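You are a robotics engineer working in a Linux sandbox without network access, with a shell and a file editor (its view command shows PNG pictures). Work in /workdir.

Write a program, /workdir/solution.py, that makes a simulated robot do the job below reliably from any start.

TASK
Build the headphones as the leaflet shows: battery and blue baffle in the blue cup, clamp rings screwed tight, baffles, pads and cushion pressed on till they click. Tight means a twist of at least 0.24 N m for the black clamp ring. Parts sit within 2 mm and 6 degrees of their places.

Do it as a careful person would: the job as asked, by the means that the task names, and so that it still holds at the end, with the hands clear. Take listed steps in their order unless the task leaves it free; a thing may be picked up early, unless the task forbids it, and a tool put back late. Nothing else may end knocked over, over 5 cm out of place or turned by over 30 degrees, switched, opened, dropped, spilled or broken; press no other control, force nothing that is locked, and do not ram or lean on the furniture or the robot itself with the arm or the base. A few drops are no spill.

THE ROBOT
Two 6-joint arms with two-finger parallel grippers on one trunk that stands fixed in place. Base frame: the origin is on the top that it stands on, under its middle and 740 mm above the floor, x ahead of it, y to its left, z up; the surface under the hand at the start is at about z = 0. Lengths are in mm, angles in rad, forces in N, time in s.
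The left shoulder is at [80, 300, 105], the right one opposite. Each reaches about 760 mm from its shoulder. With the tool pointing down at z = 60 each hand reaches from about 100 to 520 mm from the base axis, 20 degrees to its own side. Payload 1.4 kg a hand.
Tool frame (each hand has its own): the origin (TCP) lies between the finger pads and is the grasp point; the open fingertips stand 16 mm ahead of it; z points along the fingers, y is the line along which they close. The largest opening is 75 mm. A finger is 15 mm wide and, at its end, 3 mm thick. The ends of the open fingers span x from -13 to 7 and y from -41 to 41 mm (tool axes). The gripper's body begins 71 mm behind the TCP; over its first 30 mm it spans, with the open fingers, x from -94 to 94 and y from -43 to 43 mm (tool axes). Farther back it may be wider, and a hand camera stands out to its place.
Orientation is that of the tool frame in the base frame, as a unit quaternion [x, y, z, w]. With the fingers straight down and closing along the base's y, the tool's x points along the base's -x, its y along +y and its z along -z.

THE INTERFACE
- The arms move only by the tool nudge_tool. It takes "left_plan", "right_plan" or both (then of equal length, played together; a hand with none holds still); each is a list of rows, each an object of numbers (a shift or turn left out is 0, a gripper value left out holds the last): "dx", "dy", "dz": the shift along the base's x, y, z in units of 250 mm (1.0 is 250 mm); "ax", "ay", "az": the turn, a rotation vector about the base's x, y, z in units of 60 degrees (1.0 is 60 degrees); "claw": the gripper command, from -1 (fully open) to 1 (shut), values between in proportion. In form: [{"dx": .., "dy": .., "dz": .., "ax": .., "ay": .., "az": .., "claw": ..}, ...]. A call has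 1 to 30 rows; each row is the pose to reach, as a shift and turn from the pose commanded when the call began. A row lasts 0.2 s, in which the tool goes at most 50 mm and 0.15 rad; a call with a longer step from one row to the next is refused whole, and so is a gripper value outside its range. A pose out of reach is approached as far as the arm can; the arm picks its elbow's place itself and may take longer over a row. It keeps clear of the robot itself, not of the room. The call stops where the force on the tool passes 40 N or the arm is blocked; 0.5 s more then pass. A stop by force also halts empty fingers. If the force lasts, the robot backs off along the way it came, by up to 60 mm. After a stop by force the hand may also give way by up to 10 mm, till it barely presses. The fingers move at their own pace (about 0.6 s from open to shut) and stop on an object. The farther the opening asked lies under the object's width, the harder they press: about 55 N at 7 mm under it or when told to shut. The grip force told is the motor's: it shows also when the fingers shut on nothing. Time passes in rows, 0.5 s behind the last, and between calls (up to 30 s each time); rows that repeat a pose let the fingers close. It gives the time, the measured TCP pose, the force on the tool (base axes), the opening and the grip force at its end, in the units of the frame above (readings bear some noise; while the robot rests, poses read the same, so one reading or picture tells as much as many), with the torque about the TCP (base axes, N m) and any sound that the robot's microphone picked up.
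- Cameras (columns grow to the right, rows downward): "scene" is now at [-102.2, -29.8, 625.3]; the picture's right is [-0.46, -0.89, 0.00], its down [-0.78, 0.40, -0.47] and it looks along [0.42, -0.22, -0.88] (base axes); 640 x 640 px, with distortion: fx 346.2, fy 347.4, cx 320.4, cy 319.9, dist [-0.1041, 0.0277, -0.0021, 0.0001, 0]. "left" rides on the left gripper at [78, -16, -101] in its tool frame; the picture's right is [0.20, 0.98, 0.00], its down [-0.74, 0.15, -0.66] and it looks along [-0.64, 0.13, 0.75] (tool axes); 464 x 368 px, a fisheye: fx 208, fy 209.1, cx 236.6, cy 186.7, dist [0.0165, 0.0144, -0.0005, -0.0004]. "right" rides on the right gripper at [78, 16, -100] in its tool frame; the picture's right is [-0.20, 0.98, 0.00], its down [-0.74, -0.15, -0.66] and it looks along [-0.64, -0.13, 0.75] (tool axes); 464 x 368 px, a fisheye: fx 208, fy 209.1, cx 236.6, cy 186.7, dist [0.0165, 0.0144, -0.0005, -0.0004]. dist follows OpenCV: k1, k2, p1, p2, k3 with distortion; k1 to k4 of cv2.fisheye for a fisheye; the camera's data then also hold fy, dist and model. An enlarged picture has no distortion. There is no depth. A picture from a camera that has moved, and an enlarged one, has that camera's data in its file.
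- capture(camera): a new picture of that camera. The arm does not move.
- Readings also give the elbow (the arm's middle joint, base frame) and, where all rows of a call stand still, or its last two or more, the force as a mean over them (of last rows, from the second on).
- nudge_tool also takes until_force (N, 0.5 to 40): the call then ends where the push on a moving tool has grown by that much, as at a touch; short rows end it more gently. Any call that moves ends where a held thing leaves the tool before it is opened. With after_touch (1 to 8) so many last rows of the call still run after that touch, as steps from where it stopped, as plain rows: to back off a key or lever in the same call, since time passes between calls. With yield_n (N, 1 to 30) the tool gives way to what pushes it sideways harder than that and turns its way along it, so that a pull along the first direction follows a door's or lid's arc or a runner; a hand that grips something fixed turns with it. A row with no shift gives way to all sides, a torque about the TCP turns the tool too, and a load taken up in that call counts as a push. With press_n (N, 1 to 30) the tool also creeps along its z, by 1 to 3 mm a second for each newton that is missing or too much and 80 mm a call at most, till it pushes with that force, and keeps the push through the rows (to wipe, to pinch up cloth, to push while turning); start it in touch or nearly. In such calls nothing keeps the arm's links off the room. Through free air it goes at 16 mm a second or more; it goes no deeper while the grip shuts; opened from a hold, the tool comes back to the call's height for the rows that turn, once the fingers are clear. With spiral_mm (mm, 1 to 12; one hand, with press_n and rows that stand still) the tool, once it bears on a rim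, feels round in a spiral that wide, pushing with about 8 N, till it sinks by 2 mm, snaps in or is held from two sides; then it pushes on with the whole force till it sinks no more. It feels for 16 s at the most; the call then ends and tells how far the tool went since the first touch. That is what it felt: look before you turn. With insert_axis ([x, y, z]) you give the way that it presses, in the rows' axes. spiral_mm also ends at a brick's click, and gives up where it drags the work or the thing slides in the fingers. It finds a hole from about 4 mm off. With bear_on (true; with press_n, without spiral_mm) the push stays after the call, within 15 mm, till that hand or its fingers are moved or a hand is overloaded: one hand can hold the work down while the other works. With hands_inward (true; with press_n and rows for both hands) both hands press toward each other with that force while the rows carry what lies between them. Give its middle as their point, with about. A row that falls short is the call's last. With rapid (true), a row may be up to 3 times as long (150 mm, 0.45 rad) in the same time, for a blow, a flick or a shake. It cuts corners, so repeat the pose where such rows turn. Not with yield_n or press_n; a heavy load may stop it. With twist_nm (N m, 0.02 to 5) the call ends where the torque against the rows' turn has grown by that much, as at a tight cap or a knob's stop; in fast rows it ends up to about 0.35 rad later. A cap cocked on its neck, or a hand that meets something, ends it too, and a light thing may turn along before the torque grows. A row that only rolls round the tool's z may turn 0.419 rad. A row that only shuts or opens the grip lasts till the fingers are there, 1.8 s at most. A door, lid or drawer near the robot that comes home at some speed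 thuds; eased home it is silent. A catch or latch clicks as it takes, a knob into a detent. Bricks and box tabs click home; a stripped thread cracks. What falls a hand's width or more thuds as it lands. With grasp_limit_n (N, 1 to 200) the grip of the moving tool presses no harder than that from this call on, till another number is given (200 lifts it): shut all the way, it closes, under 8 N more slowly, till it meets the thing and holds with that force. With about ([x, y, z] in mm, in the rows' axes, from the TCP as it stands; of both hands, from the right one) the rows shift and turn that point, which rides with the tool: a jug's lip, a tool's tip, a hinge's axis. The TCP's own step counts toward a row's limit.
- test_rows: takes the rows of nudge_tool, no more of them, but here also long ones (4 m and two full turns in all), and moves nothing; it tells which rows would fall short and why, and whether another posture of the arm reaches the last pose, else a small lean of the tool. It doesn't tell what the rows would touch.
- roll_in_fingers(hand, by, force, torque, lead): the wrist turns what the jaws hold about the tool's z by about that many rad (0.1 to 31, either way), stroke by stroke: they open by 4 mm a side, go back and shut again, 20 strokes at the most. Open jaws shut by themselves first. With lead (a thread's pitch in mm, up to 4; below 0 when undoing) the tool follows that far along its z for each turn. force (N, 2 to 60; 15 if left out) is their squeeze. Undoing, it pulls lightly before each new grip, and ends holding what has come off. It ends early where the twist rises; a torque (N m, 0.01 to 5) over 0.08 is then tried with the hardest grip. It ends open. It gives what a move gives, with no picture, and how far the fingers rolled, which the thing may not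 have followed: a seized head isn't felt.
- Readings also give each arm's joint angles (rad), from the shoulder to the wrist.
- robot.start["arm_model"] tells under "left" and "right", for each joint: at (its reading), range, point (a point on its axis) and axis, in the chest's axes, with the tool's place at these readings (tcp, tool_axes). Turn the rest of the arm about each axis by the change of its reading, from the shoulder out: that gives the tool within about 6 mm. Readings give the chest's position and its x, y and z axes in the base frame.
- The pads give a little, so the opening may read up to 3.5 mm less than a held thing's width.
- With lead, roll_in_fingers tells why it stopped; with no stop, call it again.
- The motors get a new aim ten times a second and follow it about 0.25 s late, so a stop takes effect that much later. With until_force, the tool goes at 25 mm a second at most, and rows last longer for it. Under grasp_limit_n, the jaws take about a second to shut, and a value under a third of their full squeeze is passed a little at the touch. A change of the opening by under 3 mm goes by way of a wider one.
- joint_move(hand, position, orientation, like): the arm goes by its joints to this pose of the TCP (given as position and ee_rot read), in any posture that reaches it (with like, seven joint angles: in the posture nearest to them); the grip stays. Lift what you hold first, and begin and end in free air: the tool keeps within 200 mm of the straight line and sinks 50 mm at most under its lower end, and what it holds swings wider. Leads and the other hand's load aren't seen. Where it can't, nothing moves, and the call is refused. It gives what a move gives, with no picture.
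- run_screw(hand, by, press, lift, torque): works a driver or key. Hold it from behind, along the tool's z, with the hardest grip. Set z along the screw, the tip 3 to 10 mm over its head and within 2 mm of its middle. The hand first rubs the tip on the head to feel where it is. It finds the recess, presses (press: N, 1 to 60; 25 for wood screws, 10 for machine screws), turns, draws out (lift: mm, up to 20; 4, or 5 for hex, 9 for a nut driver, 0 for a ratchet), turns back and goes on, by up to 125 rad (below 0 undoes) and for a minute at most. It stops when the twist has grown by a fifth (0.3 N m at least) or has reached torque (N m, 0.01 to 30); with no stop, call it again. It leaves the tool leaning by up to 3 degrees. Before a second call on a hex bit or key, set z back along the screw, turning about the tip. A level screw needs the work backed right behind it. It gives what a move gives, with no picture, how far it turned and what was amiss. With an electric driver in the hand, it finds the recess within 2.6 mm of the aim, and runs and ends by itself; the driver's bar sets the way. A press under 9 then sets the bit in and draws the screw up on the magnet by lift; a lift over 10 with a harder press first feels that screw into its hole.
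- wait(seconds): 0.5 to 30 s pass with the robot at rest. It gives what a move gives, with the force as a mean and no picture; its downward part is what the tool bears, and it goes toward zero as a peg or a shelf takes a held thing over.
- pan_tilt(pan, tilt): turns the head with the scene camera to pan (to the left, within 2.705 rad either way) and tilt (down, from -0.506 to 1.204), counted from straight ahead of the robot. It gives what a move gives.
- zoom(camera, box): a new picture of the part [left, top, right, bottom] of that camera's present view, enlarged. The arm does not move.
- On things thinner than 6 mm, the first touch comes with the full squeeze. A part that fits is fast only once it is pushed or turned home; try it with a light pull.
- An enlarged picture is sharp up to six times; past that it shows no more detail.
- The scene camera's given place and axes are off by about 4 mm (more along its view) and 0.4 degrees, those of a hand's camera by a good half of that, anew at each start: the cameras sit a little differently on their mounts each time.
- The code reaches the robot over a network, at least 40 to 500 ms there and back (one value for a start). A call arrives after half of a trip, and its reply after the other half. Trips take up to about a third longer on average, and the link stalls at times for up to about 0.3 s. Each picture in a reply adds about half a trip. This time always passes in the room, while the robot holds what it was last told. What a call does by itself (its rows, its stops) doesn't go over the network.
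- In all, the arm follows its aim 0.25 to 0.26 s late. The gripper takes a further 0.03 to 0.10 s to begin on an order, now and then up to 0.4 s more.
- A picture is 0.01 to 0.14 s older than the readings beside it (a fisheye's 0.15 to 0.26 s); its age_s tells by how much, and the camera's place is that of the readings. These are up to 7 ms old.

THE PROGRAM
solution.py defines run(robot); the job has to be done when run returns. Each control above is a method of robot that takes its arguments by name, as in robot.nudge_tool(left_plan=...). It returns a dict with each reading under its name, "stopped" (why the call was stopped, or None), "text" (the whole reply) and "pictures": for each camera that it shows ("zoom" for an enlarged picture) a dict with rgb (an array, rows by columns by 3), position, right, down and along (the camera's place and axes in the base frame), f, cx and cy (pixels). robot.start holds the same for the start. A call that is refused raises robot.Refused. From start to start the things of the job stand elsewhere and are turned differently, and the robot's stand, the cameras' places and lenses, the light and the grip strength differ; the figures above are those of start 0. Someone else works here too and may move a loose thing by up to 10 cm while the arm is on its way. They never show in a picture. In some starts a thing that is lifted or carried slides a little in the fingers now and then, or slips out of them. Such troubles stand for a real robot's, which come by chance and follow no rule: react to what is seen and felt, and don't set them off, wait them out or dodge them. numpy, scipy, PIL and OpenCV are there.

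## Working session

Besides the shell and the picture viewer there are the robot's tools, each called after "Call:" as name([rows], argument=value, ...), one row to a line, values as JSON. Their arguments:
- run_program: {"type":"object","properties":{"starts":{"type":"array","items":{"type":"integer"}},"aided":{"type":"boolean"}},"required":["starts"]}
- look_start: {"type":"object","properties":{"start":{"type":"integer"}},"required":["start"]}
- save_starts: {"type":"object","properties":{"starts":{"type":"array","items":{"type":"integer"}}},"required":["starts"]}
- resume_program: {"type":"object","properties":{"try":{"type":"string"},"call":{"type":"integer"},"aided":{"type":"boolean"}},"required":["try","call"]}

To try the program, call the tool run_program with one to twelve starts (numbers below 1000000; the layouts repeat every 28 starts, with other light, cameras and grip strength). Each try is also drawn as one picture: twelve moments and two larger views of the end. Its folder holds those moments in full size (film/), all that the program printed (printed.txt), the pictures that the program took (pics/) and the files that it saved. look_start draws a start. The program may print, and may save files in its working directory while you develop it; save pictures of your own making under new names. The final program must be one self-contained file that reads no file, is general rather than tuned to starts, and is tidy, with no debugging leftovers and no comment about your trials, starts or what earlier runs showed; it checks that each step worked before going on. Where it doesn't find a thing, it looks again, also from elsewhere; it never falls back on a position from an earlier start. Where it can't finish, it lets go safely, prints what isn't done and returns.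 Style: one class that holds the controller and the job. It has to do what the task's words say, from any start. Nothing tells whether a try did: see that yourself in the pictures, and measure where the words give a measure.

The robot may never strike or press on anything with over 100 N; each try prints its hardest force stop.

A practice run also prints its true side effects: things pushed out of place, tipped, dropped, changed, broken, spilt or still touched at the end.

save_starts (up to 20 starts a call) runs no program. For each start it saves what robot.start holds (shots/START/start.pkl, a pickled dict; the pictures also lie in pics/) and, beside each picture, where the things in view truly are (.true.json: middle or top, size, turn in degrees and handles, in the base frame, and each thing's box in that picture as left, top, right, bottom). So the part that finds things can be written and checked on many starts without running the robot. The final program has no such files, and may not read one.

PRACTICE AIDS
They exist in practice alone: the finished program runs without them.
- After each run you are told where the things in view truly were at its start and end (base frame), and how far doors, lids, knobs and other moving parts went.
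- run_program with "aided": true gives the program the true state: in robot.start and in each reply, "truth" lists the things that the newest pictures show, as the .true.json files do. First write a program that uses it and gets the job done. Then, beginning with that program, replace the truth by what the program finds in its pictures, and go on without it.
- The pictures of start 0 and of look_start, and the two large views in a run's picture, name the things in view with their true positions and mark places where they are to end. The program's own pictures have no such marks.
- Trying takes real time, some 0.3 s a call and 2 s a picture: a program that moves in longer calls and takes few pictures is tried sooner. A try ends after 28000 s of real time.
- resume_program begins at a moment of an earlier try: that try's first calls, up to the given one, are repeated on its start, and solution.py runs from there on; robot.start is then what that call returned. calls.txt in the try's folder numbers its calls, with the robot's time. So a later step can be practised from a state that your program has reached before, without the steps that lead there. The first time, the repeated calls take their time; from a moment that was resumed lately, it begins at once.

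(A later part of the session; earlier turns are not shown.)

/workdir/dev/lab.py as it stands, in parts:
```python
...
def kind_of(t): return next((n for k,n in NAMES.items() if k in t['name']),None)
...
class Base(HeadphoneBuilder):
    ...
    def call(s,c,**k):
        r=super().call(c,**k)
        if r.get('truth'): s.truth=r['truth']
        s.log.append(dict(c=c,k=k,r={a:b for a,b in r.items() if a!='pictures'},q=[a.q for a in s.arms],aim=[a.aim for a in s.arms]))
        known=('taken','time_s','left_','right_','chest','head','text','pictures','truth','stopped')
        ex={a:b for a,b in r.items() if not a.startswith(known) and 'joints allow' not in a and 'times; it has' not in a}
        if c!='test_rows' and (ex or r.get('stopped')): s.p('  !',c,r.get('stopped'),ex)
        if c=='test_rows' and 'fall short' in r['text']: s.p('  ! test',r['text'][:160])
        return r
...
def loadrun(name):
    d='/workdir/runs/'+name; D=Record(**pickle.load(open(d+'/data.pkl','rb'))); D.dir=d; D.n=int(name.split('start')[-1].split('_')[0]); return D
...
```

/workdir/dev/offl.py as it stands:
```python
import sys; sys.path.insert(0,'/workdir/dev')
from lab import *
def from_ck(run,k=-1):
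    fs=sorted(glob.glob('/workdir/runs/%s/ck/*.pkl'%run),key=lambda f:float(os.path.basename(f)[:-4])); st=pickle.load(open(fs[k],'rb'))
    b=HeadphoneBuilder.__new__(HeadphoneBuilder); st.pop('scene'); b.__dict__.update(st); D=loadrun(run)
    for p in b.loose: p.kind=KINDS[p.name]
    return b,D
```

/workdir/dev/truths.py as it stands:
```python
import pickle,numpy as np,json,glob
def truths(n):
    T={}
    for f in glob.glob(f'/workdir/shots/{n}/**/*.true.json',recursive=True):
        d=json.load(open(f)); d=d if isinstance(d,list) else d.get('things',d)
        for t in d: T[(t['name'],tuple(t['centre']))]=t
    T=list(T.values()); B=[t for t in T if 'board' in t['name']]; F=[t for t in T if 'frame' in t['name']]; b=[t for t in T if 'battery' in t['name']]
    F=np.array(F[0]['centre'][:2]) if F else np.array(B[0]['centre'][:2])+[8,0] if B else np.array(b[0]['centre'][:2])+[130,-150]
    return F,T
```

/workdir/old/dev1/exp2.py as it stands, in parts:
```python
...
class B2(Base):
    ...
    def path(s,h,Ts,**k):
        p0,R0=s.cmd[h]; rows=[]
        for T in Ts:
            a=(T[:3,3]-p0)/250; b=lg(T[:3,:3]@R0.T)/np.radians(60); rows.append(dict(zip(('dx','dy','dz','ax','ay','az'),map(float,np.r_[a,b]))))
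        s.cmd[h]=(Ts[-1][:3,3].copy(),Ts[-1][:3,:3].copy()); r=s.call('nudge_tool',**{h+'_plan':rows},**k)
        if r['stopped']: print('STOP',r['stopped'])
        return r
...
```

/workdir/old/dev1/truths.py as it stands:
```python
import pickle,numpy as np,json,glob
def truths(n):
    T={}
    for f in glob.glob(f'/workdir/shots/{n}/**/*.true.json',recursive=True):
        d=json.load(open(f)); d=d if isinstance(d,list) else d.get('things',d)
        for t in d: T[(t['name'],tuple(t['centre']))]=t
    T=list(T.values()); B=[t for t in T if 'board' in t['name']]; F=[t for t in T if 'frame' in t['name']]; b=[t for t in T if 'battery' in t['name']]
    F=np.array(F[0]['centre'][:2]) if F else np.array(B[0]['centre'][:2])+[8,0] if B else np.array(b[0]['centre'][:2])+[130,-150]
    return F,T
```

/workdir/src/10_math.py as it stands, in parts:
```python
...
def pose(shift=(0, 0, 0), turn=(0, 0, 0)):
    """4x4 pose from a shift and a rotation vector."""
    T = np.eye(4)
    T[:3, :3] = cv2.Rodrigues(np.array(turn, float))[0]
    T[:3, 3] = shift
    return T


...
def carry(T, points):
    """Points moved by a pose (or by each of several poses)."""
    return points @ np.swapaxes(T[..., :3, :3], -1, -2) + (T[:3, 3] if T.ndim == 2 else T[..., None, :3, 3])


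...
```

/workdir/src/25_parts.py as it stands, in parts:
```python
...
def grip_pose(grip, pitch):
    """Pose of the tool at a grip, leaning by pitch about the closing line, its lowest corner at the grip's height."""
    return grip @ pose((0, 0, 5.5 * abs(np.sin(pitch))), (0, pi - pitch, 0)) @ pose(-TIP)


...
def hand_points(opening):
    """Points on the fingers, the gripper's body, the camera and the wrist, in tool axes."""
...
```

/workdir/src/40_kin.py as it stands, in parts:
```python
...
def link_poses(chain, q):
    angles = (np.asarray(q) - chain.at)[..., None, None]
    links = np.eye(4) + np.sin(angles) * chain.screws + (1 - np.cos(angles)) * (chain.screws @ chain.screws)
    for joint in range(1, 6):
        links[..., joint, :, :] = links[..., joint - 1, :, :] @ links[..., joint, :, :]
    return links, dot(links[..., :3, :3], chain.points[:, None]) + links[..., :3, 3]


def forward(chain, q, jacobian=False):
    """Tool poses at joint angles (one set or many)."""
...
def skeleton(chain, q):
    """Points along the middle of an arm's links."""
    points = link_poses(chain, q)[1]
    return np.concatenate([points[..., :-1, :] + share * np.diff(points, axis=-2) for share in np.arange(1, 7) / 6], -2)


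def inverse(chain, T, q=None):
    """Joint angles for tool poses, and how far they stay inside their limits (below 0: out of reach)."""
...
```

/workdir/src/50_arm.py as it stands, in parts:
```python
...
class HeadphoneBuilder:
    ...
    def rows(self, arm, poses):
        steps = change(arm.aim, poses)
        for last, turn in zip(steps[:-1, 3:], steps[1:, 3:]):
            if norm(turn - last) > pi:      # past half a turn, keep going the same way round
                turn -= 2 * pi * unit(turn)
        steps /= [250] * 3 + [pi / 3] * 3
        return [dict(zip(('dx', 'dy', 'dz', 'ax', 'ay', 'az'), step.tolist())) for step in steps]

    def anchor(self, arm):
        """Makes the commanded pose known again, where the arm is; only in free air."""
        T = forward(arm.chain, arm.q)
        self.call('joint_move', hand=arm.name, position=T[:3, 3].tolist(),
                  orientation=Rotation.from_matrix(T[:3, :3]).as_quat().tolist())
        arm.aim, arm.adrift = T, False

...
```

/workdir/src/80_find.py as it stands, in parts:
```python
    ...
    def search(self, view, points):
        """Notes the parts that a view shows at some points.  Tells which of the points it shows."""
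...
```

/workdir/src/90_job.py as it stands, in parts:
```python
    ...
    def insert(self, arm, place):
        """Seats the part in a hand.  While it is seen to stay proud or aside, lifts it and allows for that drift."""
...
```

```bash
cd /workdir; cat > /tmp/t.py <<'E'
import sys; sys.path.insert(0,'/workdir/dev')
from offl import *
from truths import truths
import collections,re
C=collections.Counter()
for run in glob.glob('/workdir/runs/02[689]_*'):
    D=loadrun(os.path.basename(run))
    for l in D.log:
        if l['c']=='test_rows':
            t=re.sub(r'[\d.]+','#',l['r']['text']); C[t[:400]]+=1
for t,n in C.most_common(14): print(n,t,'\n')
for n in range(28):
    F,T=truths(n)
    print(n,F.round(),[(kind_of(t),np.round(t['centre']).astype(int).tolist(),int(min(norm(np.array(t['centre'][:2])-[60,s*300]) for s in(1,-1)))) for t in T if kind_of(t) and min(norm(np.array(t['centre'][:2])-[60,s*300]) for s in(1,-1))<140])
E
python3 /tmp/t.py
```

```text
1145 every row is in reach 

7 left hand would fall short: row #, # (row #: the arm would meet the other arm; short by # mm and # rad; no clear posture reaches the last pose from here; it does with the tool turned by [-#, #, -#] rad about the base axes) 

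7 right hand would fall short: row #, #, # (row #: the arm would meet the other arm; short by # mm and # rad; no clear posture reaches the last pose from here) 

6 right hand would fall short: row #, # (row #: the arm would meet the other arm; short by # mm and # rad; no clear posture reaches the last pose from here; it does with the tool turned by [#, #, #] rad about the base axes) 

4 left hand would fall short: row # (row #: the arm would meet the other arm; short by # mm and # rad; no clear posture reaches the last pose from here; it does with the tool turned by [-#, #, -#] rad about the base axes) 

4 left hand would fall short: row # (row #: the arm would meet the other arm; short by # mm and # rad; no clear posture reaches the last pose from here; it does with the tool turned by [-#, #, #] rad about the base axes) 

4 right hand would fall short: row #, # (row #: the arm would meet the robot's body; short by # mm and # rad; another posture of the arm reaches the last pose) 

3 left hand would fall short: row #, # (row #: the arm would meet the other arm; short by # mm and # rad; no clear posture reaches the last pose from here; it does with the tool turned by [#, #, -#] rad about the base axes) 

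3 left hand would fall short: row #, #, # (row #: the arm would meet the other arm; short by # mm and # rad; no clear posture reaches the last pose from here; it does with the tool turned by [-#, -#, #] rad about the base axes) 

3 left hand would fall short: row # (row #: the arm would meet the robot's body; short by # mm and # rad; no clear posture reaches the last pose from here; it does with the tool turned by [-#, #, -#] rad about the base axes) 

2 right hand would fall short: row #, # (row #: the arm would meet the robot's body; short by # mm and # rad; no clear posture reaches the last pose from here; it does with the tool turned by [-#, #, #] rad about the base axes) 

2 right hand would fall short: row #, #, # (row #: the arm would meet the robot's body; short by # mm and # rad; no clear posture reaches the last pose from here; it does with the tool turned by [-#, #, #] rad about the base axes) 

2 right hand would fall short: row #, #, # (row #: the arm would meet the other arm; short by # mm and # rad; no clear posture reaches the last pose from here; it does with the tool turned by [#, #, #] rad about the base axes) 

2 right hand would fall short: row #, # (row #: the arm would meet the robot's body; short by # mm and # rad; no clear posture reaches the last pose from here) 

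0 [ 358. -235.] [('red baffle', [186, -273, 17], 128)]
1 [308.  65.] []
2 [358.  65.] [('felt', [159, 228, 4], 122)]
3 [ 358. -135.] [('felt', [151, -280, 4], 93)]
4 [358.  65.] []
5 [308. 215.] [('driver', [129, 210, 13], 113)]
6 [358.  15.] [('felt', [129, -219, 4], 106)]
7 [358. -35.] []
8 [358. -35.] []
9 [358. 165.] []
10 [358. 165.] []
11 [ 358. -235.] [('felt', [181, -322, 12], 122)]
12 [358.  65.] []
13 [358.  65.] [('ring', [158, 208, 8], 134)]
14 [358.  65.] []
15 [358. -35.] [('ring', [145, -195, 8], 135)]
16 [358. 165.] []
17 [ 308. -285.] []
18 [ 358. -235.] [('felt', [178, -229, 12], 137)]
19 [ 358. -235.] []
20 [358. -35.] []
21 [ 358. -135.] [('module', [136, -364, 5], 99), ('blue baffle', [90, -165, 6], 138)]
22 [358.  65.] []
23 [358. -35.] [('ring', [162, 232, 8], 122)]
24 [358.  65.] []
25 [358. 165.] []
26 [358. 165.] []
27 [358. 165.] []
```

```bash
cd /workdir; ls runs/029_start59 runs/029_start59/film runs/029_start59/pics | head -80; ls runs/*.png runs/029_start59/*.png 2>/dev/null | head; ls shots/3 shots/3/pics
```

```text
runs/029_start59:
calls.txt
ck
data.pkl
film
film.png
log.txt
pics
printed.txt
solution.py
v016_fix.jpg
v017_fix.jpg
v020_fix.jpg
v021_fix.jpg
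v024_fix.jpg
v025_fix.jpg
v031_fix.jpg
v032_fix.jpg
v035_fix.jpg
v036_fix.jpg
v039_fix.jpg
v040_fix.jpg
v059_see.jpg
v061_see.jpg
v065_held.jpg
v068_fix.jpg
v069_sight.jpg
v071_sight.jpg
v073_sight.jpg
v078_exam.jpg
v078_fix.jpg
v082_see.jpg
v084_see.jpg
v089_held.jpg
v092_fix.jpg
v093_sight.jpg
v095_sight.jpg
v097_sight.jpg
v102_exam.jpg
v102_fix.jpg
v111_see.jpg

runs/029_start59/film:
00_0s.png
01_10s.png
02_25s.png
03_38s.png
04_54s.png
05_64s.png
06_86s.png
07_102s.png
08_115s.png
09_128s.png
10_152s.png
11_163s.png

runs/029_start59/pics:
000_left.json
000_left.png
000_right.json
000_right.png
000_scene.json
000_scene.png
004_scene.json
004_scene.png
005_zoom.json
005_zoom.png
012_scene.json
012_scene.png
013_zoom.json
013_zoom.png
017_zoom.json
017_zoom.png
018_zoom.json
018_zoom.png
019_left.json
019_left.png
022_zoom.json
022_zoom.png
023_left.json
runs/029_start59/film.png
shots/3:
pics
start.pkl

shots/3/pics:
000_left.json
000_left.png
000_left.true.json
000_right.json
000_right.png
000_right.true.json
000_scene.json
000_scene.png
000_scene.true.json
```

View /workdir/runs/029_start59/film/11_163s.png

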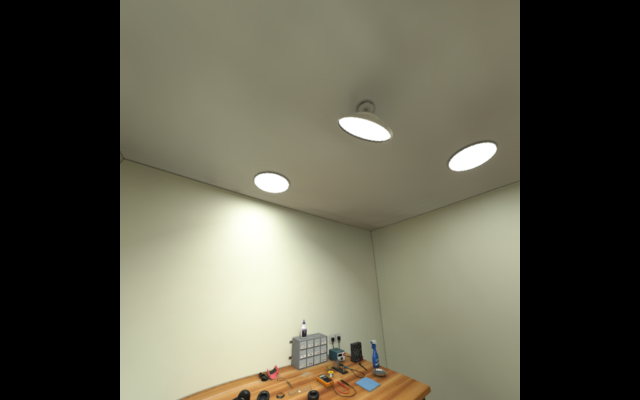

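View /workdir/shots/3/pics/000_scene.png

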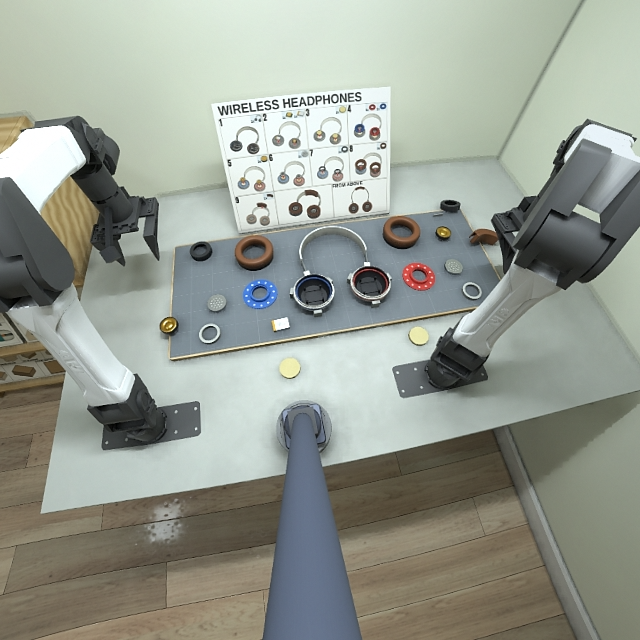

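```bash
cd /workdir; cat > dev/exp30.py <<'E'
from lab import *
def go(robot):
    b=Base(robot); rng=np.random.default_rng(b.n); out=[]
    for a in b.arms: b.anchor(a)
    arm=b.arms[b.n%2]; t0=time.time()
    while len(out)<1300 and time.time()-t0<600:
        r=rng.uniform(65,210); th=rng.uniform(-1.9,1.9); p=np.r_[arm.chain.base+r*np.array([np.cos(th),np.sin(th)]),2]
        T=pose(p)@yaw(rng.uniform(-pi,pi))@grip_pose(np.eye(4),rng.uniform(-1,1))
        zs=np.r_[170,140,120,100:-1:-10.]; P=np.array([pose((0,0,z))@T for z in zs])
        q,room=inverse(arm.chain,T)
        if room<.04: continue
        Q=[q]
        for X in P[-2::-1]:
            q,room=inverse(arm.chain,X,Q[-1])
            if room<.02: break
            Q.append(q)
        if len(Q)<7: continue
        Q=np.array(Q[::-1]); way=np.linspace(arm.q,Q[0],9)[1:-1]
        L=forward(arm.chain,way); L[:,2,3]=np.maximum(L[:,2,3],150)
        path=np.concatenate([L,forward(arm.chain,Q)])
        try: text=robot.test_rows(**{arm.name+'_plan':b.rows(arm,path)})['text']
        except robot.Refused as e: text='REFUSED '+str(e)
        out.append(dict(arm=arm.name,Q=Q,n=len(L),text=text))
    pickle.dump(dict(out=out,chain=arm.chain,opening=arm.opening),open('tests.pkl','wb')); print(len(out))
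E
cat > solution.py <<'E'
import os,sys; os.environ['OMP_NUM_THREADS']=os.environ['OPENBLAS_NUM_THREADS']='1'; sys.path.insert(0,'/workdir/dev')
from exp30 import go
def run(robot): go(robot)
E
```

```text
(no output)
```

Call:
run_program(starts=[3,20,21], aided=true)

```text
start 3: the program ran to its end; ended at 133 s after 1261 calls; force stops 0; side effects: none; picture: runs/030_start3/film.png
truly, at the start (base frame, mm): pouch battery middle [228.0, 15.0, 17.0], turned -86.0 degrees; radio module middle [134.0, -433.0, 5.0], turned -144.0 degrees; felt disc middle [130.0, 10.0, 4.0], turned -33.0 degrees; gold driver middle [267.0, 260.0, 20.0], turned 119.0 degrees; steel grille middle [308.0, 153.0, 19.0], turned -90.0 degrees; felt disc middle [151.0, -280.0, 4.0], turned -17.0 degrees; gold driver middle [415.0, -437.0, 20.0], turned 141.0 degrees; steel grille middle [308.0, -423.0, 19.0], turned -90.0 degrees; blue baffle middle [318.0, 53.0, 18.0], turned -90.0 degrees; black clamp ring middle [471.0, 190.0, 20.0], turned 77.0 degrees; brown ear pad middle [434.0, 55.0, 27.0], turned -90.0 degrees; red baffle middle [299.0, -329.0, 18.0], turned 162.0 degrees; black clamp ring middle [517.0, -503.0, 17.0], turned 119.0 degrees; brown ear pad middle [434.0, -325.0, 27.0], turned -90.0 degrees; headband cushion middle [382.0, -540.0, 27.0], turned -90.0 degrees; headphone frame middle [358.0, -135.0, 28.0], turned -90.0 degrees
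truly, at the end (base frame, mm): pouch battery middle [228.0, 15.0, 17.0], turned -86.0 degrees; radio module middle [134.0, -433.0, 5.0], turned -144.0 degrees; felt disc middle [130.0, 10.0, 4.0], turned -33.0 degrees; gold driver middle [267.0, 260.0, 20.0], turned 119.0 degrees; steel grille middle [308.0, 153.0, 19.0], turned -90.0 degrees; felt disc middle [151.0, -280.0, 4.0], turned -17.0 degrees; gold driver middle [415.0, -437.0, 20.0], turned 141.0 degrees; steel grille middle [308.0, -423.0, 19.0], turned -90.0 degrees; blue baffle middle [318.0, 53.0, 18.0], turned -90.0 degrees; black clamp ring middle [471.0, 190.0, 20.0], turned 77.0 degrees; brown ear pad middle [434.0, 55.0, 27.0], turned -90.0 degrees; red baffle middle [299.0, -329.0, 18.0], turned 162.0 degrees; black clamp ring middle [517.0, -503.0, 17.0], turned 119.0 degrees; brown ear pad middle [434.0, -325.0, 27.0], turned -90.0 degrees; headband cushion middle [382.0, -540.0, 27.0], turned -90.0 degrees; headphone frame middle [358.0, -135.0, 28.0], turned -90.0 degrees
1259

start 20: the program ran to its end; ended at 175 s after 1118 calls; force stops 0; side effects: none; picture: runs/030_start20/film.png
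truly, at the start (base frame, mm): pouch battery middle [228.0, 115.0, 17.0], turned -86.0 degrees; radio module middle [111.0, -11.0, 5.0], turned 155.0 degrees; felt disc middle [232.0, 191.0, 16.0], turned -90.0 degrees; gold driver middle [144.0, 96.0, 8.0], turned 135.0 degrees; steel grille middle [308.0, 253.0, 19.0], turned -90.0 degrees; felt disc middle [360.0, -450.0, 11.0], turned 141.0 degrees; steel grille middle [308.0, -323.0, 19.0], turned -90.0 degrees; blue baffle middle [318.0, 153.0, 18.0], turned -90.0 degrees; black clamp ring middle [248.0, 342.0, 20.0], turned -85.0 degrees; brown ear pad middle [434.0, 155.0, 27.0], turned -90.0 degrees; red baffle middle [318.0, -223.0, 18.0], turned -90.0 degrees; black clamp ring middle [388.0, -367.0, 20.0], turned -115.0 degrees; brown ear pad middle [425.0, -239.0, 27.0], turned 0.0 degrees; headband cushion middle [472.0, -372.0, 28.0], turned 118.0 degrees; headphone frame middle [358.0, -35.0, 28.0], turned -90.0 degrees; grey work board middle [350.0, -35.0, 16.0], turned -90.0 degrees
truly, at the end (base frame, mm): pouch battery middle [228.0, 115.0, 17.0], turned -86.0 degrees; radio module middle [111.0, -11.0, 5.0], turned 155.0 degrees; felt disc middle [232.0, 191.0, 16.0], turned -90.0 degrees; gold driver middle [144.0, 96.0, 8.0], turned 135.0 degrees; steel grille middle [308.0, 253.0, 19.0], turned -90.0 degrees; felt disc middle [360.0, -450.0, 11.0], turned 141.0 degrees; steel grille middle [308.0, -323.0, 19.0], turned -90.0 degrees; blue baffle middle [318.0, 153.0, 18.0], turned -90.0 degrees; black clamp ring middle [248.0, 342.0, 20.0], turned -85.0 degrees; brown ear pad middle [434.0, 155.0, 27.0], turned -90.0 degrees; red baffle middle [318.0, -223.0, 18.0], turned -90.0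 degrees; black clamp ring middle [388.0, -367.0, 20.0], turned -115.0 degrees; brown ear pad middle [425.0, -239.0, 27.0], turned 0.0 degrees; headband cushion middle [472.0, -372.0, 28.0], turned 118.0 degrees; headphone frame middle [358.0, -35.0, 28.0], turned -90.0 degrees; grey work board middle [350.0, -35.0, 16.0], turned -90.0 degrees
1116

start 21: the program ran to its end; ended at 167 s after 1211 calls; force stops 0; side effects: none; picture: runs/030_start21/film.png
truly, at the start (base frame, mm): pouch battery middle [228.0, 15.0, 17.0], turned -86.0 degrees; radio module middle [136.0, -364.0, 5.0], turned -129.0 degrees; felt disc middle [200.0, -49.0, 16.0], turned -65.0 degrees; gold driver middle [174.0, 66.0, 10.0], turned 75.0 degrees; steel grille middle [308.0, 153.0, 19.0], turned -90.0 degrees; felt disc middle [243.0, -485.0, 16.0], turned 119.0 degrees; gold driver middle [173.0, -518.0, 10.0], turned -67.0 degrees; steel grille middle [308.0, -423.0, 19.0], turned -90.0 degrees; blue baffle middle [90.0, -165.0, 6.0], turned 91.0 degrees; black clamp ring middle [199.0, 240.0, 20.0], turned -78.0 degrees; brown ear pad middle [408.0, 210.0, 27.0], turned 157.0 degrees; red baffle middle [318.0, -323.0, 18.0], turned -90.0 degrees; black clamp ring middle [560.0, -454.0, 8.0], turned -169.0 degrees; brown ear pad middle [438.0, -385.0, 27.0], turned 145.0 degrees; headband cushion middle [329.0, -554.0, 20.0], turned 96.0 degrees; headphone frame middle [358.0, -135.0, 28.0], turned -90.0 degrees
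truly, at the end (base frame, mm): pouch battery middle [228.0, 15.0, 17.0], turned -86.0 degrees; radio module middle [136.0, -364.0, 5.0], turned -129.0 degrees; felt disc middle [200.0, -49.0, 16.0], turned -65.0 degrees; gold driver middle [174.0, 66.0, 10.0], turned 75.0 degrees; steel grille middle [308.0, 153.0, 19.0], turned -90.0 degrees; felt disc middle [243.0, -485.0, 16.0], turned 119.0 degrees; gold driver middle [173.0, -518.0, 10.0], turned -67.0 degrees; steel grille middle [308.0, -423.0, 19.0], turned -90.0 degrees; blue baffle middle [90.0, -165.0, 6.0], turned 91.0 degrees; black clamp ring middle [199.0, 240.0, 20.0], turned -78.0 degrees; brown ear pad middle [408.0, 210.0, 27.0], turned 157.0 degrees; red baffle middle [318.0, -323.0, 18.0], turned -90.0 degrees; black clamp ring middle [560.0, -454.0, 8.0], turned -169.0 degrees; brown ear pad middle [438.0, -385.0, 27.0], turned 145.0 degrees; headband cushion middle [329.0, -554.0, 20.0], turned 96.0 degrees; headphone frame middle [358.0, -135.0, 28.0], turned -90.0 degrees
1209
```

```bash
cd /workdir; cat > dev/body.py <<'E'
from lab import *
import re,collections
def load():
    Q,Y,why=[],[],collections.Counter()
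    for n in 3,20,21:
        d=pickle.load(open(f'/workdir/runs/030_start{n}/tests.pkl','rb')); ch=d['chain']
        for o in d['out']:
            t=o['text']
            if 'every row' in t: first=99
            elif 'REFUSED' in t: why['ref']+=1; continue
            else:
                m=re.search(r'\(row (\d+): ([^;]*);',t); first=int(m[1])-1-o['n']; why[m[2],first>0]+=1
                if first<=0 or 'body' not in m[2]: continue
            P=forward(ch,o['Q']); S=skeleton(ch,o['Q']); L=link_poses(ch,o['Q'])[1]
            for k in range(min(first+1,len(P))):
                if k<first-2 and k<len(P)-1 and k%3: continue
                T=P[k].copy(); T[:2,3]-=ch.base; l=L[k]-[*ch.base,0]; q=o['Q'][k]
                if o['arm']=='left': M=np.diag([1,-1,1,1.]); T=M@T@M; l=l*[1,-1,1]; q=q*[-1,1,1,1,-1,-1]
                Q.append((T,l,q)); Y.append(k==first)
    return np.array([x[0] for x in Q]),np.array([x[1] for x in Q]),np.array([x[2] for x in Q]),np.array(Y),why
if __name__=='__main__':
    T,L,Q,Y,why=load(); print(why,len(Y),Y.sum()); print(L[0],Q[0])
    im=np.full((900,1500,3),255,np.uint8)
    for j,(name,p) in enumerate((('tip',TIP),('cam',np.array([78,16,-100.])),('body',np.array([-80,0,-70.])))):
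        P=carry(T,p[None])[:,0]
        for y,col in (0,(0,170,0)),(1,(0,0,255)):
            for x in P[Y==y]:
                cv2.circle(im,(int(j*500+250-x[1]),int(300-x[0])),1,col,-1); cv2.circle(im,(int(j*500+1.6*norm(x[:2])),int(880-1.4*x[2])),1,col,-1)
    cv2.imwrite('/tmp/a.png',im)
E
cd dev; python3 body.py
```

```text
Counter({('joint 4 at its end (1 is at the shoulder)', False): 1858, ("the arm would meet the robot's body", True): 795, ("the arm would meet the robot's body", False): 123}) 7849 795
[[  -0.      0.     64.  ]
 [   4.77  -19.45  104.9 ]
 [ -11.9    49.    359.35]
 [  46.93 -192.87  399.89]
 [  56.64 -233.16  326.96]
 [  48.29 -195.54  290.63]] [-1.33 -0.27  1.92  1.47  1.55 -0.65]
```

View /tmp/a.png

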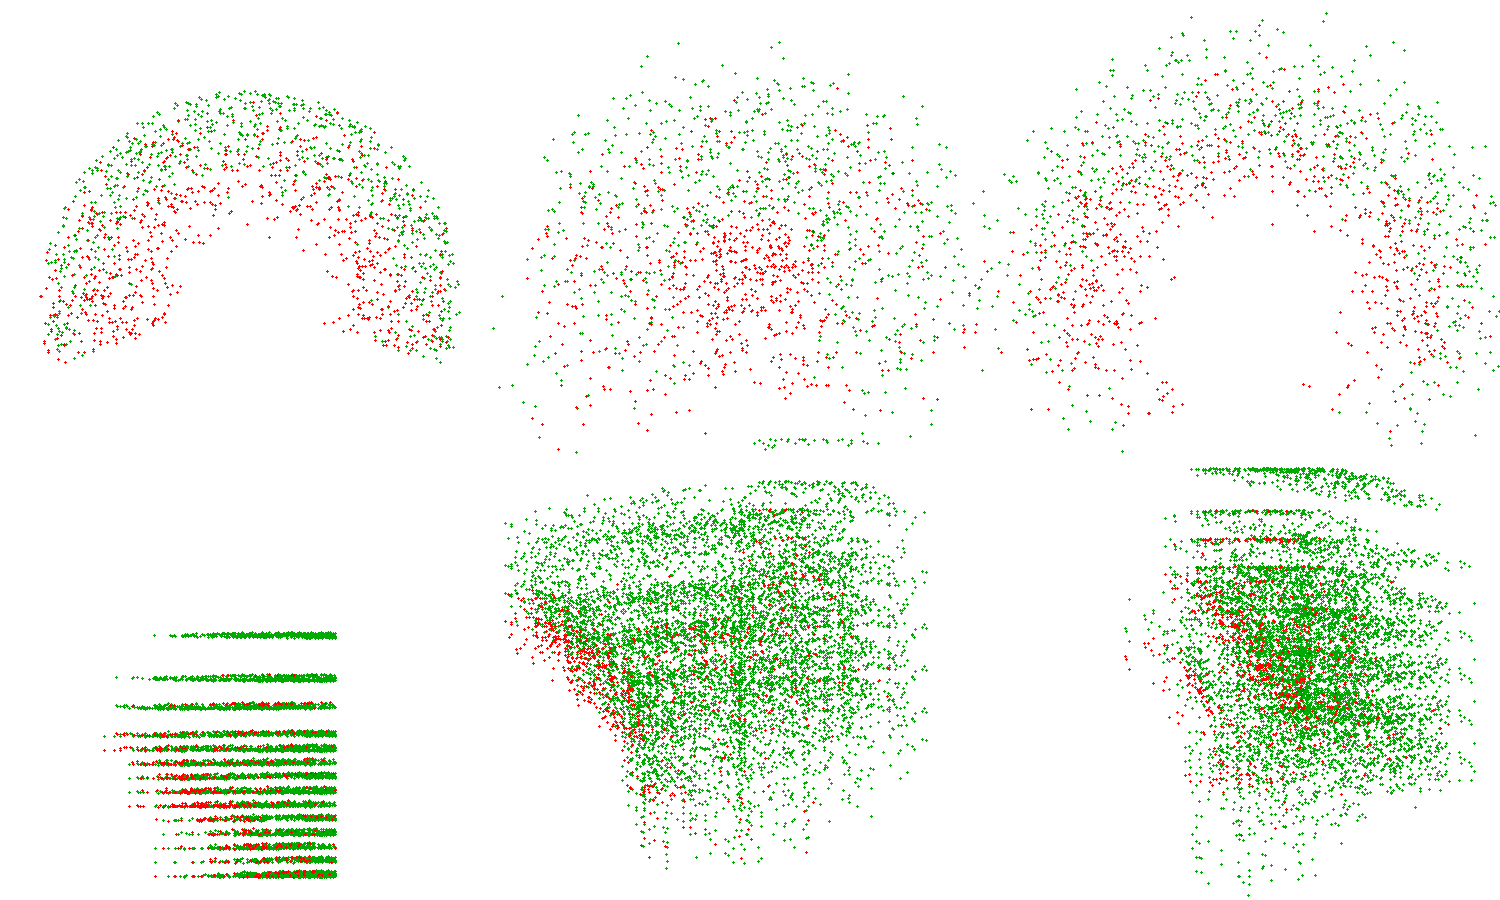

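```bash
cd /workdir/dev; cat > /tmp/t.py <<'E'
import sys; sys.path.insert(0,'/workdir/dev')
from body import *
from scipy.optimize import minimize
T,L,Q,Y,why=load()
# into link-1 frame
R1=np.array([yaw(-q[0]) for q in Q]); T1=R1@T
H=hand_points(75)
def loss(d): 
    z=np.where(Y,-d,d)/3; return (np.where(Y,3,1)*np.log(.01+.99/(1+np.exp(-z)))).sum()*-1
def report(d): print('hit missed',(d[Y]>0).sum(),'of',Y.sum(),'free refused',(d[~Y]<0).sum(),'hit pct',np.percentile(d[Y],[1,10,50,90,97,99,100]).round(0),'free pct',np.percentile(d[~Y],[0,.3,1,3]).round(0))
P=carry(T1,H).astype(np.float32)
def f(x,P=P):
    r=np.hypot(P[...,0]-x[0],P[...,1]); z=P[...,2]
    return (np.hypot(r,np.maximum(z-x[1],0))-x[2]).min(1)
o=minimize(lambda x:loss(f(x)),[10,105,60],method='Nelder-Mead',options=dict(maxfev=150,initial_simplex=[[10,105,60],[20,105,60],[10,125,60],[10,105,70]])); print(o.x,o.fun); report(f(o.x))
# free spheres
def g(x,K,M,grad=False):
    h=x[:4*K].reshape(K,4); b=x[4*K:].reshape(M,4); C=carry(T1,h[:,:3]); V=C[:,:,None]-b[:,:3]; n=norm(V,axis=-1); D=n-h[:,3,None]-b[:,3]
    if not grad: return D.reshape(len(D),-1).min(1)
    m=D.min((1,2),keepdims=True); W=np.exp(-(D-m)/1.5); S=W.sum((1,2),keepdims=True); d=(m-1.5*np.log(S))[:,0,0]; W/=S
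    s=np.where(Y,-1,1); z=s*d/2.5; p=1/(1+np.exp(-np.clip(z,-50,50))); w=np.where(Y,3,1); l=-(w*np.log(.003+p)).sum(); dd=-w*p*(1-p)/(.003+p)*s/2.5
    W=W*dd[:,None,None]; U=V/n[...,None]*W[...,None]
    gh=np.c_[np.einsum('nkmi,nij->kj',U,T1[:,:3,:3],optimize=True),-W.sum((0,2))]; gb=np.c_[-U.sum((0,1)),-W.sum((0,1))]
    return l+1e-3*((x-x0)**2).sum(),np.r_[gh.ravel(),gb.ravel()]+2e-3*(x-x0)
h0=[[0,45,8,6],[0,-45,8,6],[-15,55,-30,12],[-15,-55,-30,12],[78,16,-100,22],[-40,0,-100,40],[-40,0,-160,35],[10,0,-70,20],[-85,0,-70,20],[-40,50,-60,15],[-40,-50,-60,15]]
b0=[[20,25,105,35],[20,-25,105,35],[0,0,30,40],[0,0,70,40],[20,0,170,25]]
x0=np.r_[np.ravel(h0),np.ravel(b0)].astype(float); K,M=len(h0),len(b0)
o=minimize(g,x0,args=(K,M,True),jac=True,method='L-BFGS-B',options=dict(maxiter=200)); print(o.fun); print(o.x.reshape(-1,4).round()); d=g(o.x,K,M); report(d)
h=o.x[:4*K].reshape(K,4); b=o.x[4*K:].reshape(M,4); D=norm(carry(T1,h[:,:3])[:,:,None]-b[:,:3],axis=-1)-h[:,3,None]-b[:,3]
print(np.bincount(D[Y].reshape(Y.sum(),-1).argmin(1),minlength=K*M).reshape(K,M))
bad=Y&(d>8); print(np.c_[carry(T[bad],TIP[None])[:,0],Q[bad],d[bad]].round(1)[:25])
E
python3 /tmp/t.py
```

```text
[-1.59 97.06 65.6 ] 5499.001852529574
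hit missed 285 of 795 free refused 892 hit pct [-48. -26.  -4.  18.  32.  60.  97.] free pct [-47. -39. -32. -21.]
3699.7620369218507
[[  47.   22.   15.   -5.]
 [   3.  -23.   27.    2.]
 [  -6.   71.  -67.   28.]
 [   5.  -55.  -28.   21.]
 [ 101.   18.  -87.   17.]
 [ -13.    9. -107.   60.]
 [ -40.   -0. -160.   35.]
 [   5.    4.  -60.   12.]
 [ -86.    1.  -70.   22.]
 [ -76.   27.  -38.   46.]
 [ -72.  -32.  -46.   45.]
 [   5.   -0.   55.   66.]
 [ -25.    2.   41.   65.]
 [   0.    0.   30.   40.]
 [  -0.    0.   70.   40.]
 [  -0.   -1.  111.   42.]]
hit missed 241 of 795 free refused 603 hit pct [-25. -13.  -4.   9.  25.  56. 102.] free pct [-27. -16. -10.  -5.]
[[ 64  27   0   0   1]
 [  0   2   0   0   0]
 [ 51  11   0   0  59]
 [104  26   0   0  15]
 [ 84  21   0   0 187]
 [ 13   0   0   0  10]
 [  0   0   0   0   0]
 [  0   0   0   0   0]
 [  0   0   0   0   0]
 [ 43   6   0   0   6]
 [ 40  14   0   0  11]]
[[  30.3  130.4   52.9    1.4   -0.6    2.4    1.1    1.5   -0.6   11.7]
 [   4.2  148.5   52.6    1.1   -0.4    2.4    1.2    1.5    1.2   12.2]
 [  -3.7  146.7   53.1    1.6   -0.5    2.4    1.2    1.4   -1.2   11.2]
 [  35.6  181.2    5.4    1.8   -0.3    2.6    0.9    2.2    1.6   31.7]
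 [  51.9  169.3    4.7    1.    -0.5    2.7    0.8    1.1   -1.    10.5]
 [  -9.3 -166.5   25.9   -1.    -0.7    2.7    0.9    2.3    1.2   14.8]
 [  -5.4  154.7    2.7    1.5   -0.4    2.5    0.9    1.7    0.7   21.3]
 [ -50.1  201.2   12.2    1.6   -0.2    2.4    0.9    1.5    1.4   62.2]
 [ -23.   204.9    4.3    1.8   -0.4    2.6    0.7    1.9    0.8   65.3]
 [ -44.5 -162.2    5.    -1.5   -0.5    2.7    0.8    2.1    1.2   18. ]
 [ -42.7 -166.6    5.1   -1.5   -0.5    2.7    0.8    2.1    1.2   21.8]
 [ -13.4  178.8   22.9    1.5    0.     2.2    1.1    1.5    0.4   69.5]
 [  -5.9  135.2   53.     1.9   -0.2    2.3    1.2    1.7   -0.6   28.5]
 [ -21.7 -148.8   33.3   -1.7   -0.5    2.5    1.     1.4   -0.9   11.6]
 [ -14.8  154.9   42.3    2.    -0.4    2.4    1.1    1.6   -1.3   12.2]
 [  25.6  158.3   12.4    1.2   -0.4    2.5    1.     1.6    1.5   15.9]
 [ -41.7 -183.    13.    -1.4   -0.4    2.6    0.9    1.7   -1.7   13.5]
 [  26.1  139.8   52.2    1.1   -0.4    2.4    1.2    1.5    0.9    9.3]
 [   4.   141.3   23.9    1.6   -0.7    2.6    0.9    1.8    0.6   10.6]
 [  -7.9  196.3   32.2    1.6   -0.1    2.2    1.     1.6    0.3   51.1]
 [ -10.5 -147.3   53.2   -1.6   -0.5    2.4    1.2    1.4   -1.6   12.7]
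 [ -32.5 -139.7   53.    -1.5   -0.2    2.3    1.2    1.7   -0.6   35.5]
 [ -43.6  205.3   22.2    1.5   -0.2    2.3    1.     1.5    1.5   65.8]
 [  61.  -134.3   12.5   -1.3   -0.4    2.5    0.9    1.6    0.7   13.8]
 [  -4.5  183.3    2.     1.7   -0.1    2.4    0.9    1.6   -0.5   25.7]]
```

```bash
cd /workdir/dev; cat > /tmp/t.py <<'E'
import sys; sys.path.insert(0,'/workdir/dev')
from body import *
from scipy.optimize import minimize
T,L,Q,Y,why=load()
R1=np.array([yaw(-q[0]) for q in Q]); T1=R1@T
def report(d): print('hit missed',(d[Y]>0).sum(),'of',Y.sum(),'free refused',(d[~Y]<0).sum(),'hit pct',np.percentile(d[Y],[1,10,50,90,97,99,100]).round(0),'free pct',np.percentile(d[~Y],[0,.3,1,3]).round(0))
# occupancy: which places do hand points of FREE poses reach?
H=hand_points(75); im=np.full((900,1500,3),255,np.uint8)
for j,TT in enumerate((T,T1)):
  P=carry(TT[~Y],H).reshape(-1,3); P=P[(norm(P[:,:2],axis=1)<170)&(P[:,2]<220)]
  for i,(lo,hi) in enumerate(((0,20),(20,45),(45,80),(80,130),(130,200))):
    for x in P[(P[:,2]>lo)&(P[:,2]<hi)]:
        u,v=int(i*300+150-x[1]*.9),int(j*300+160-x[0]*.9)
        if 0<=u<1500 and v>=0: im[v,u]=0
    cv2.circle(im,(i*300+150,j*300+160),45,(0,0,255)); cv2.circle(im,(i*300+150,j*300+160),90,(0,0,255))
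  for x in P[abs(P[:,0])<25] if j==0 else P[abs(P[:,1])<25]: im[int(890-x[2]*1.3),int(j*700+350-(x[1] if j==0 else -x[0])*1.3)]=0
cv2.imwrite('/tmp/a.png',im)
E
python3 /tmp/t.py
```

```text
Traceback (most recent call last):
  File "/tmp/t.py", line 16, in <module>
    for x in P[abs(P[:,0])<25] if j==0 else P[abs(P[:,1])<25]: im[int(890-x[2]*1.3),int(j*700+350-(x[1] if j==0 else -x[0])*1.3)]=0
                                                               ~~^^^^^^^^^^^^^^^^^^^^^^^^^^^^^^^^^^^^^^^^^^^^^^^^^^^^^^^^^^^^^^^^
IndexError: index 908 is out of bounds for axis 0 with size 900
```

View /tmp/a.png

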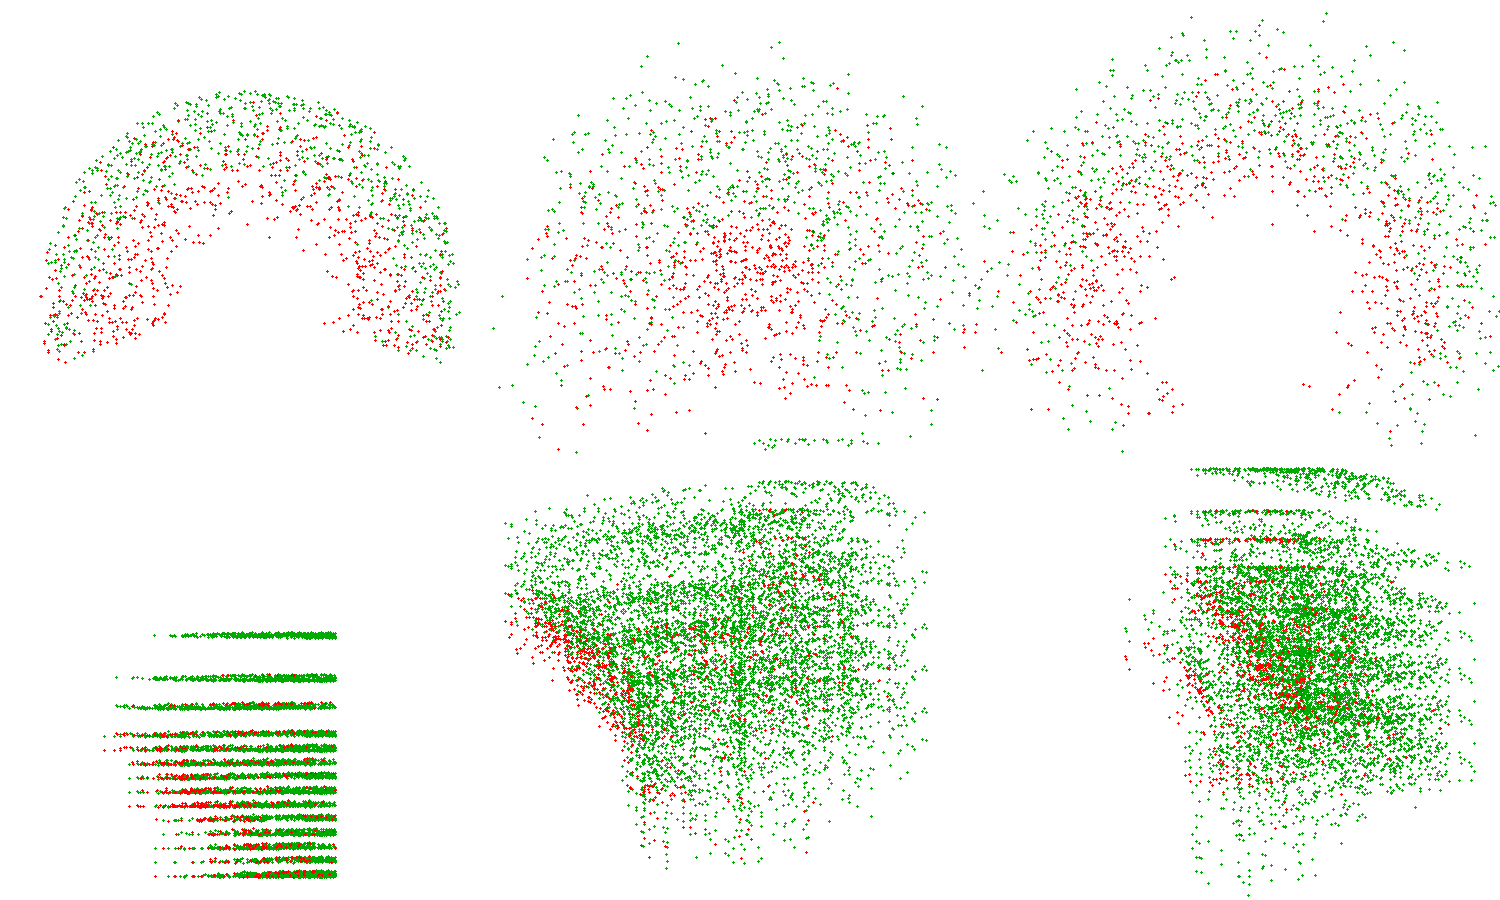

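```bash
cd /workdir/dev; sed -i 's/P=P\[(norm(P\[:,:2\],axis=1)<170)&(P\[:,2\]<220)\]/P=P[(norm(P[:,:2],axis=1)<170)\&(P[:,2]<220)\&(P[:,2]>0)]/' /tmp/t.py; python3 /tmp/t.py
```

```text
(no output)
```

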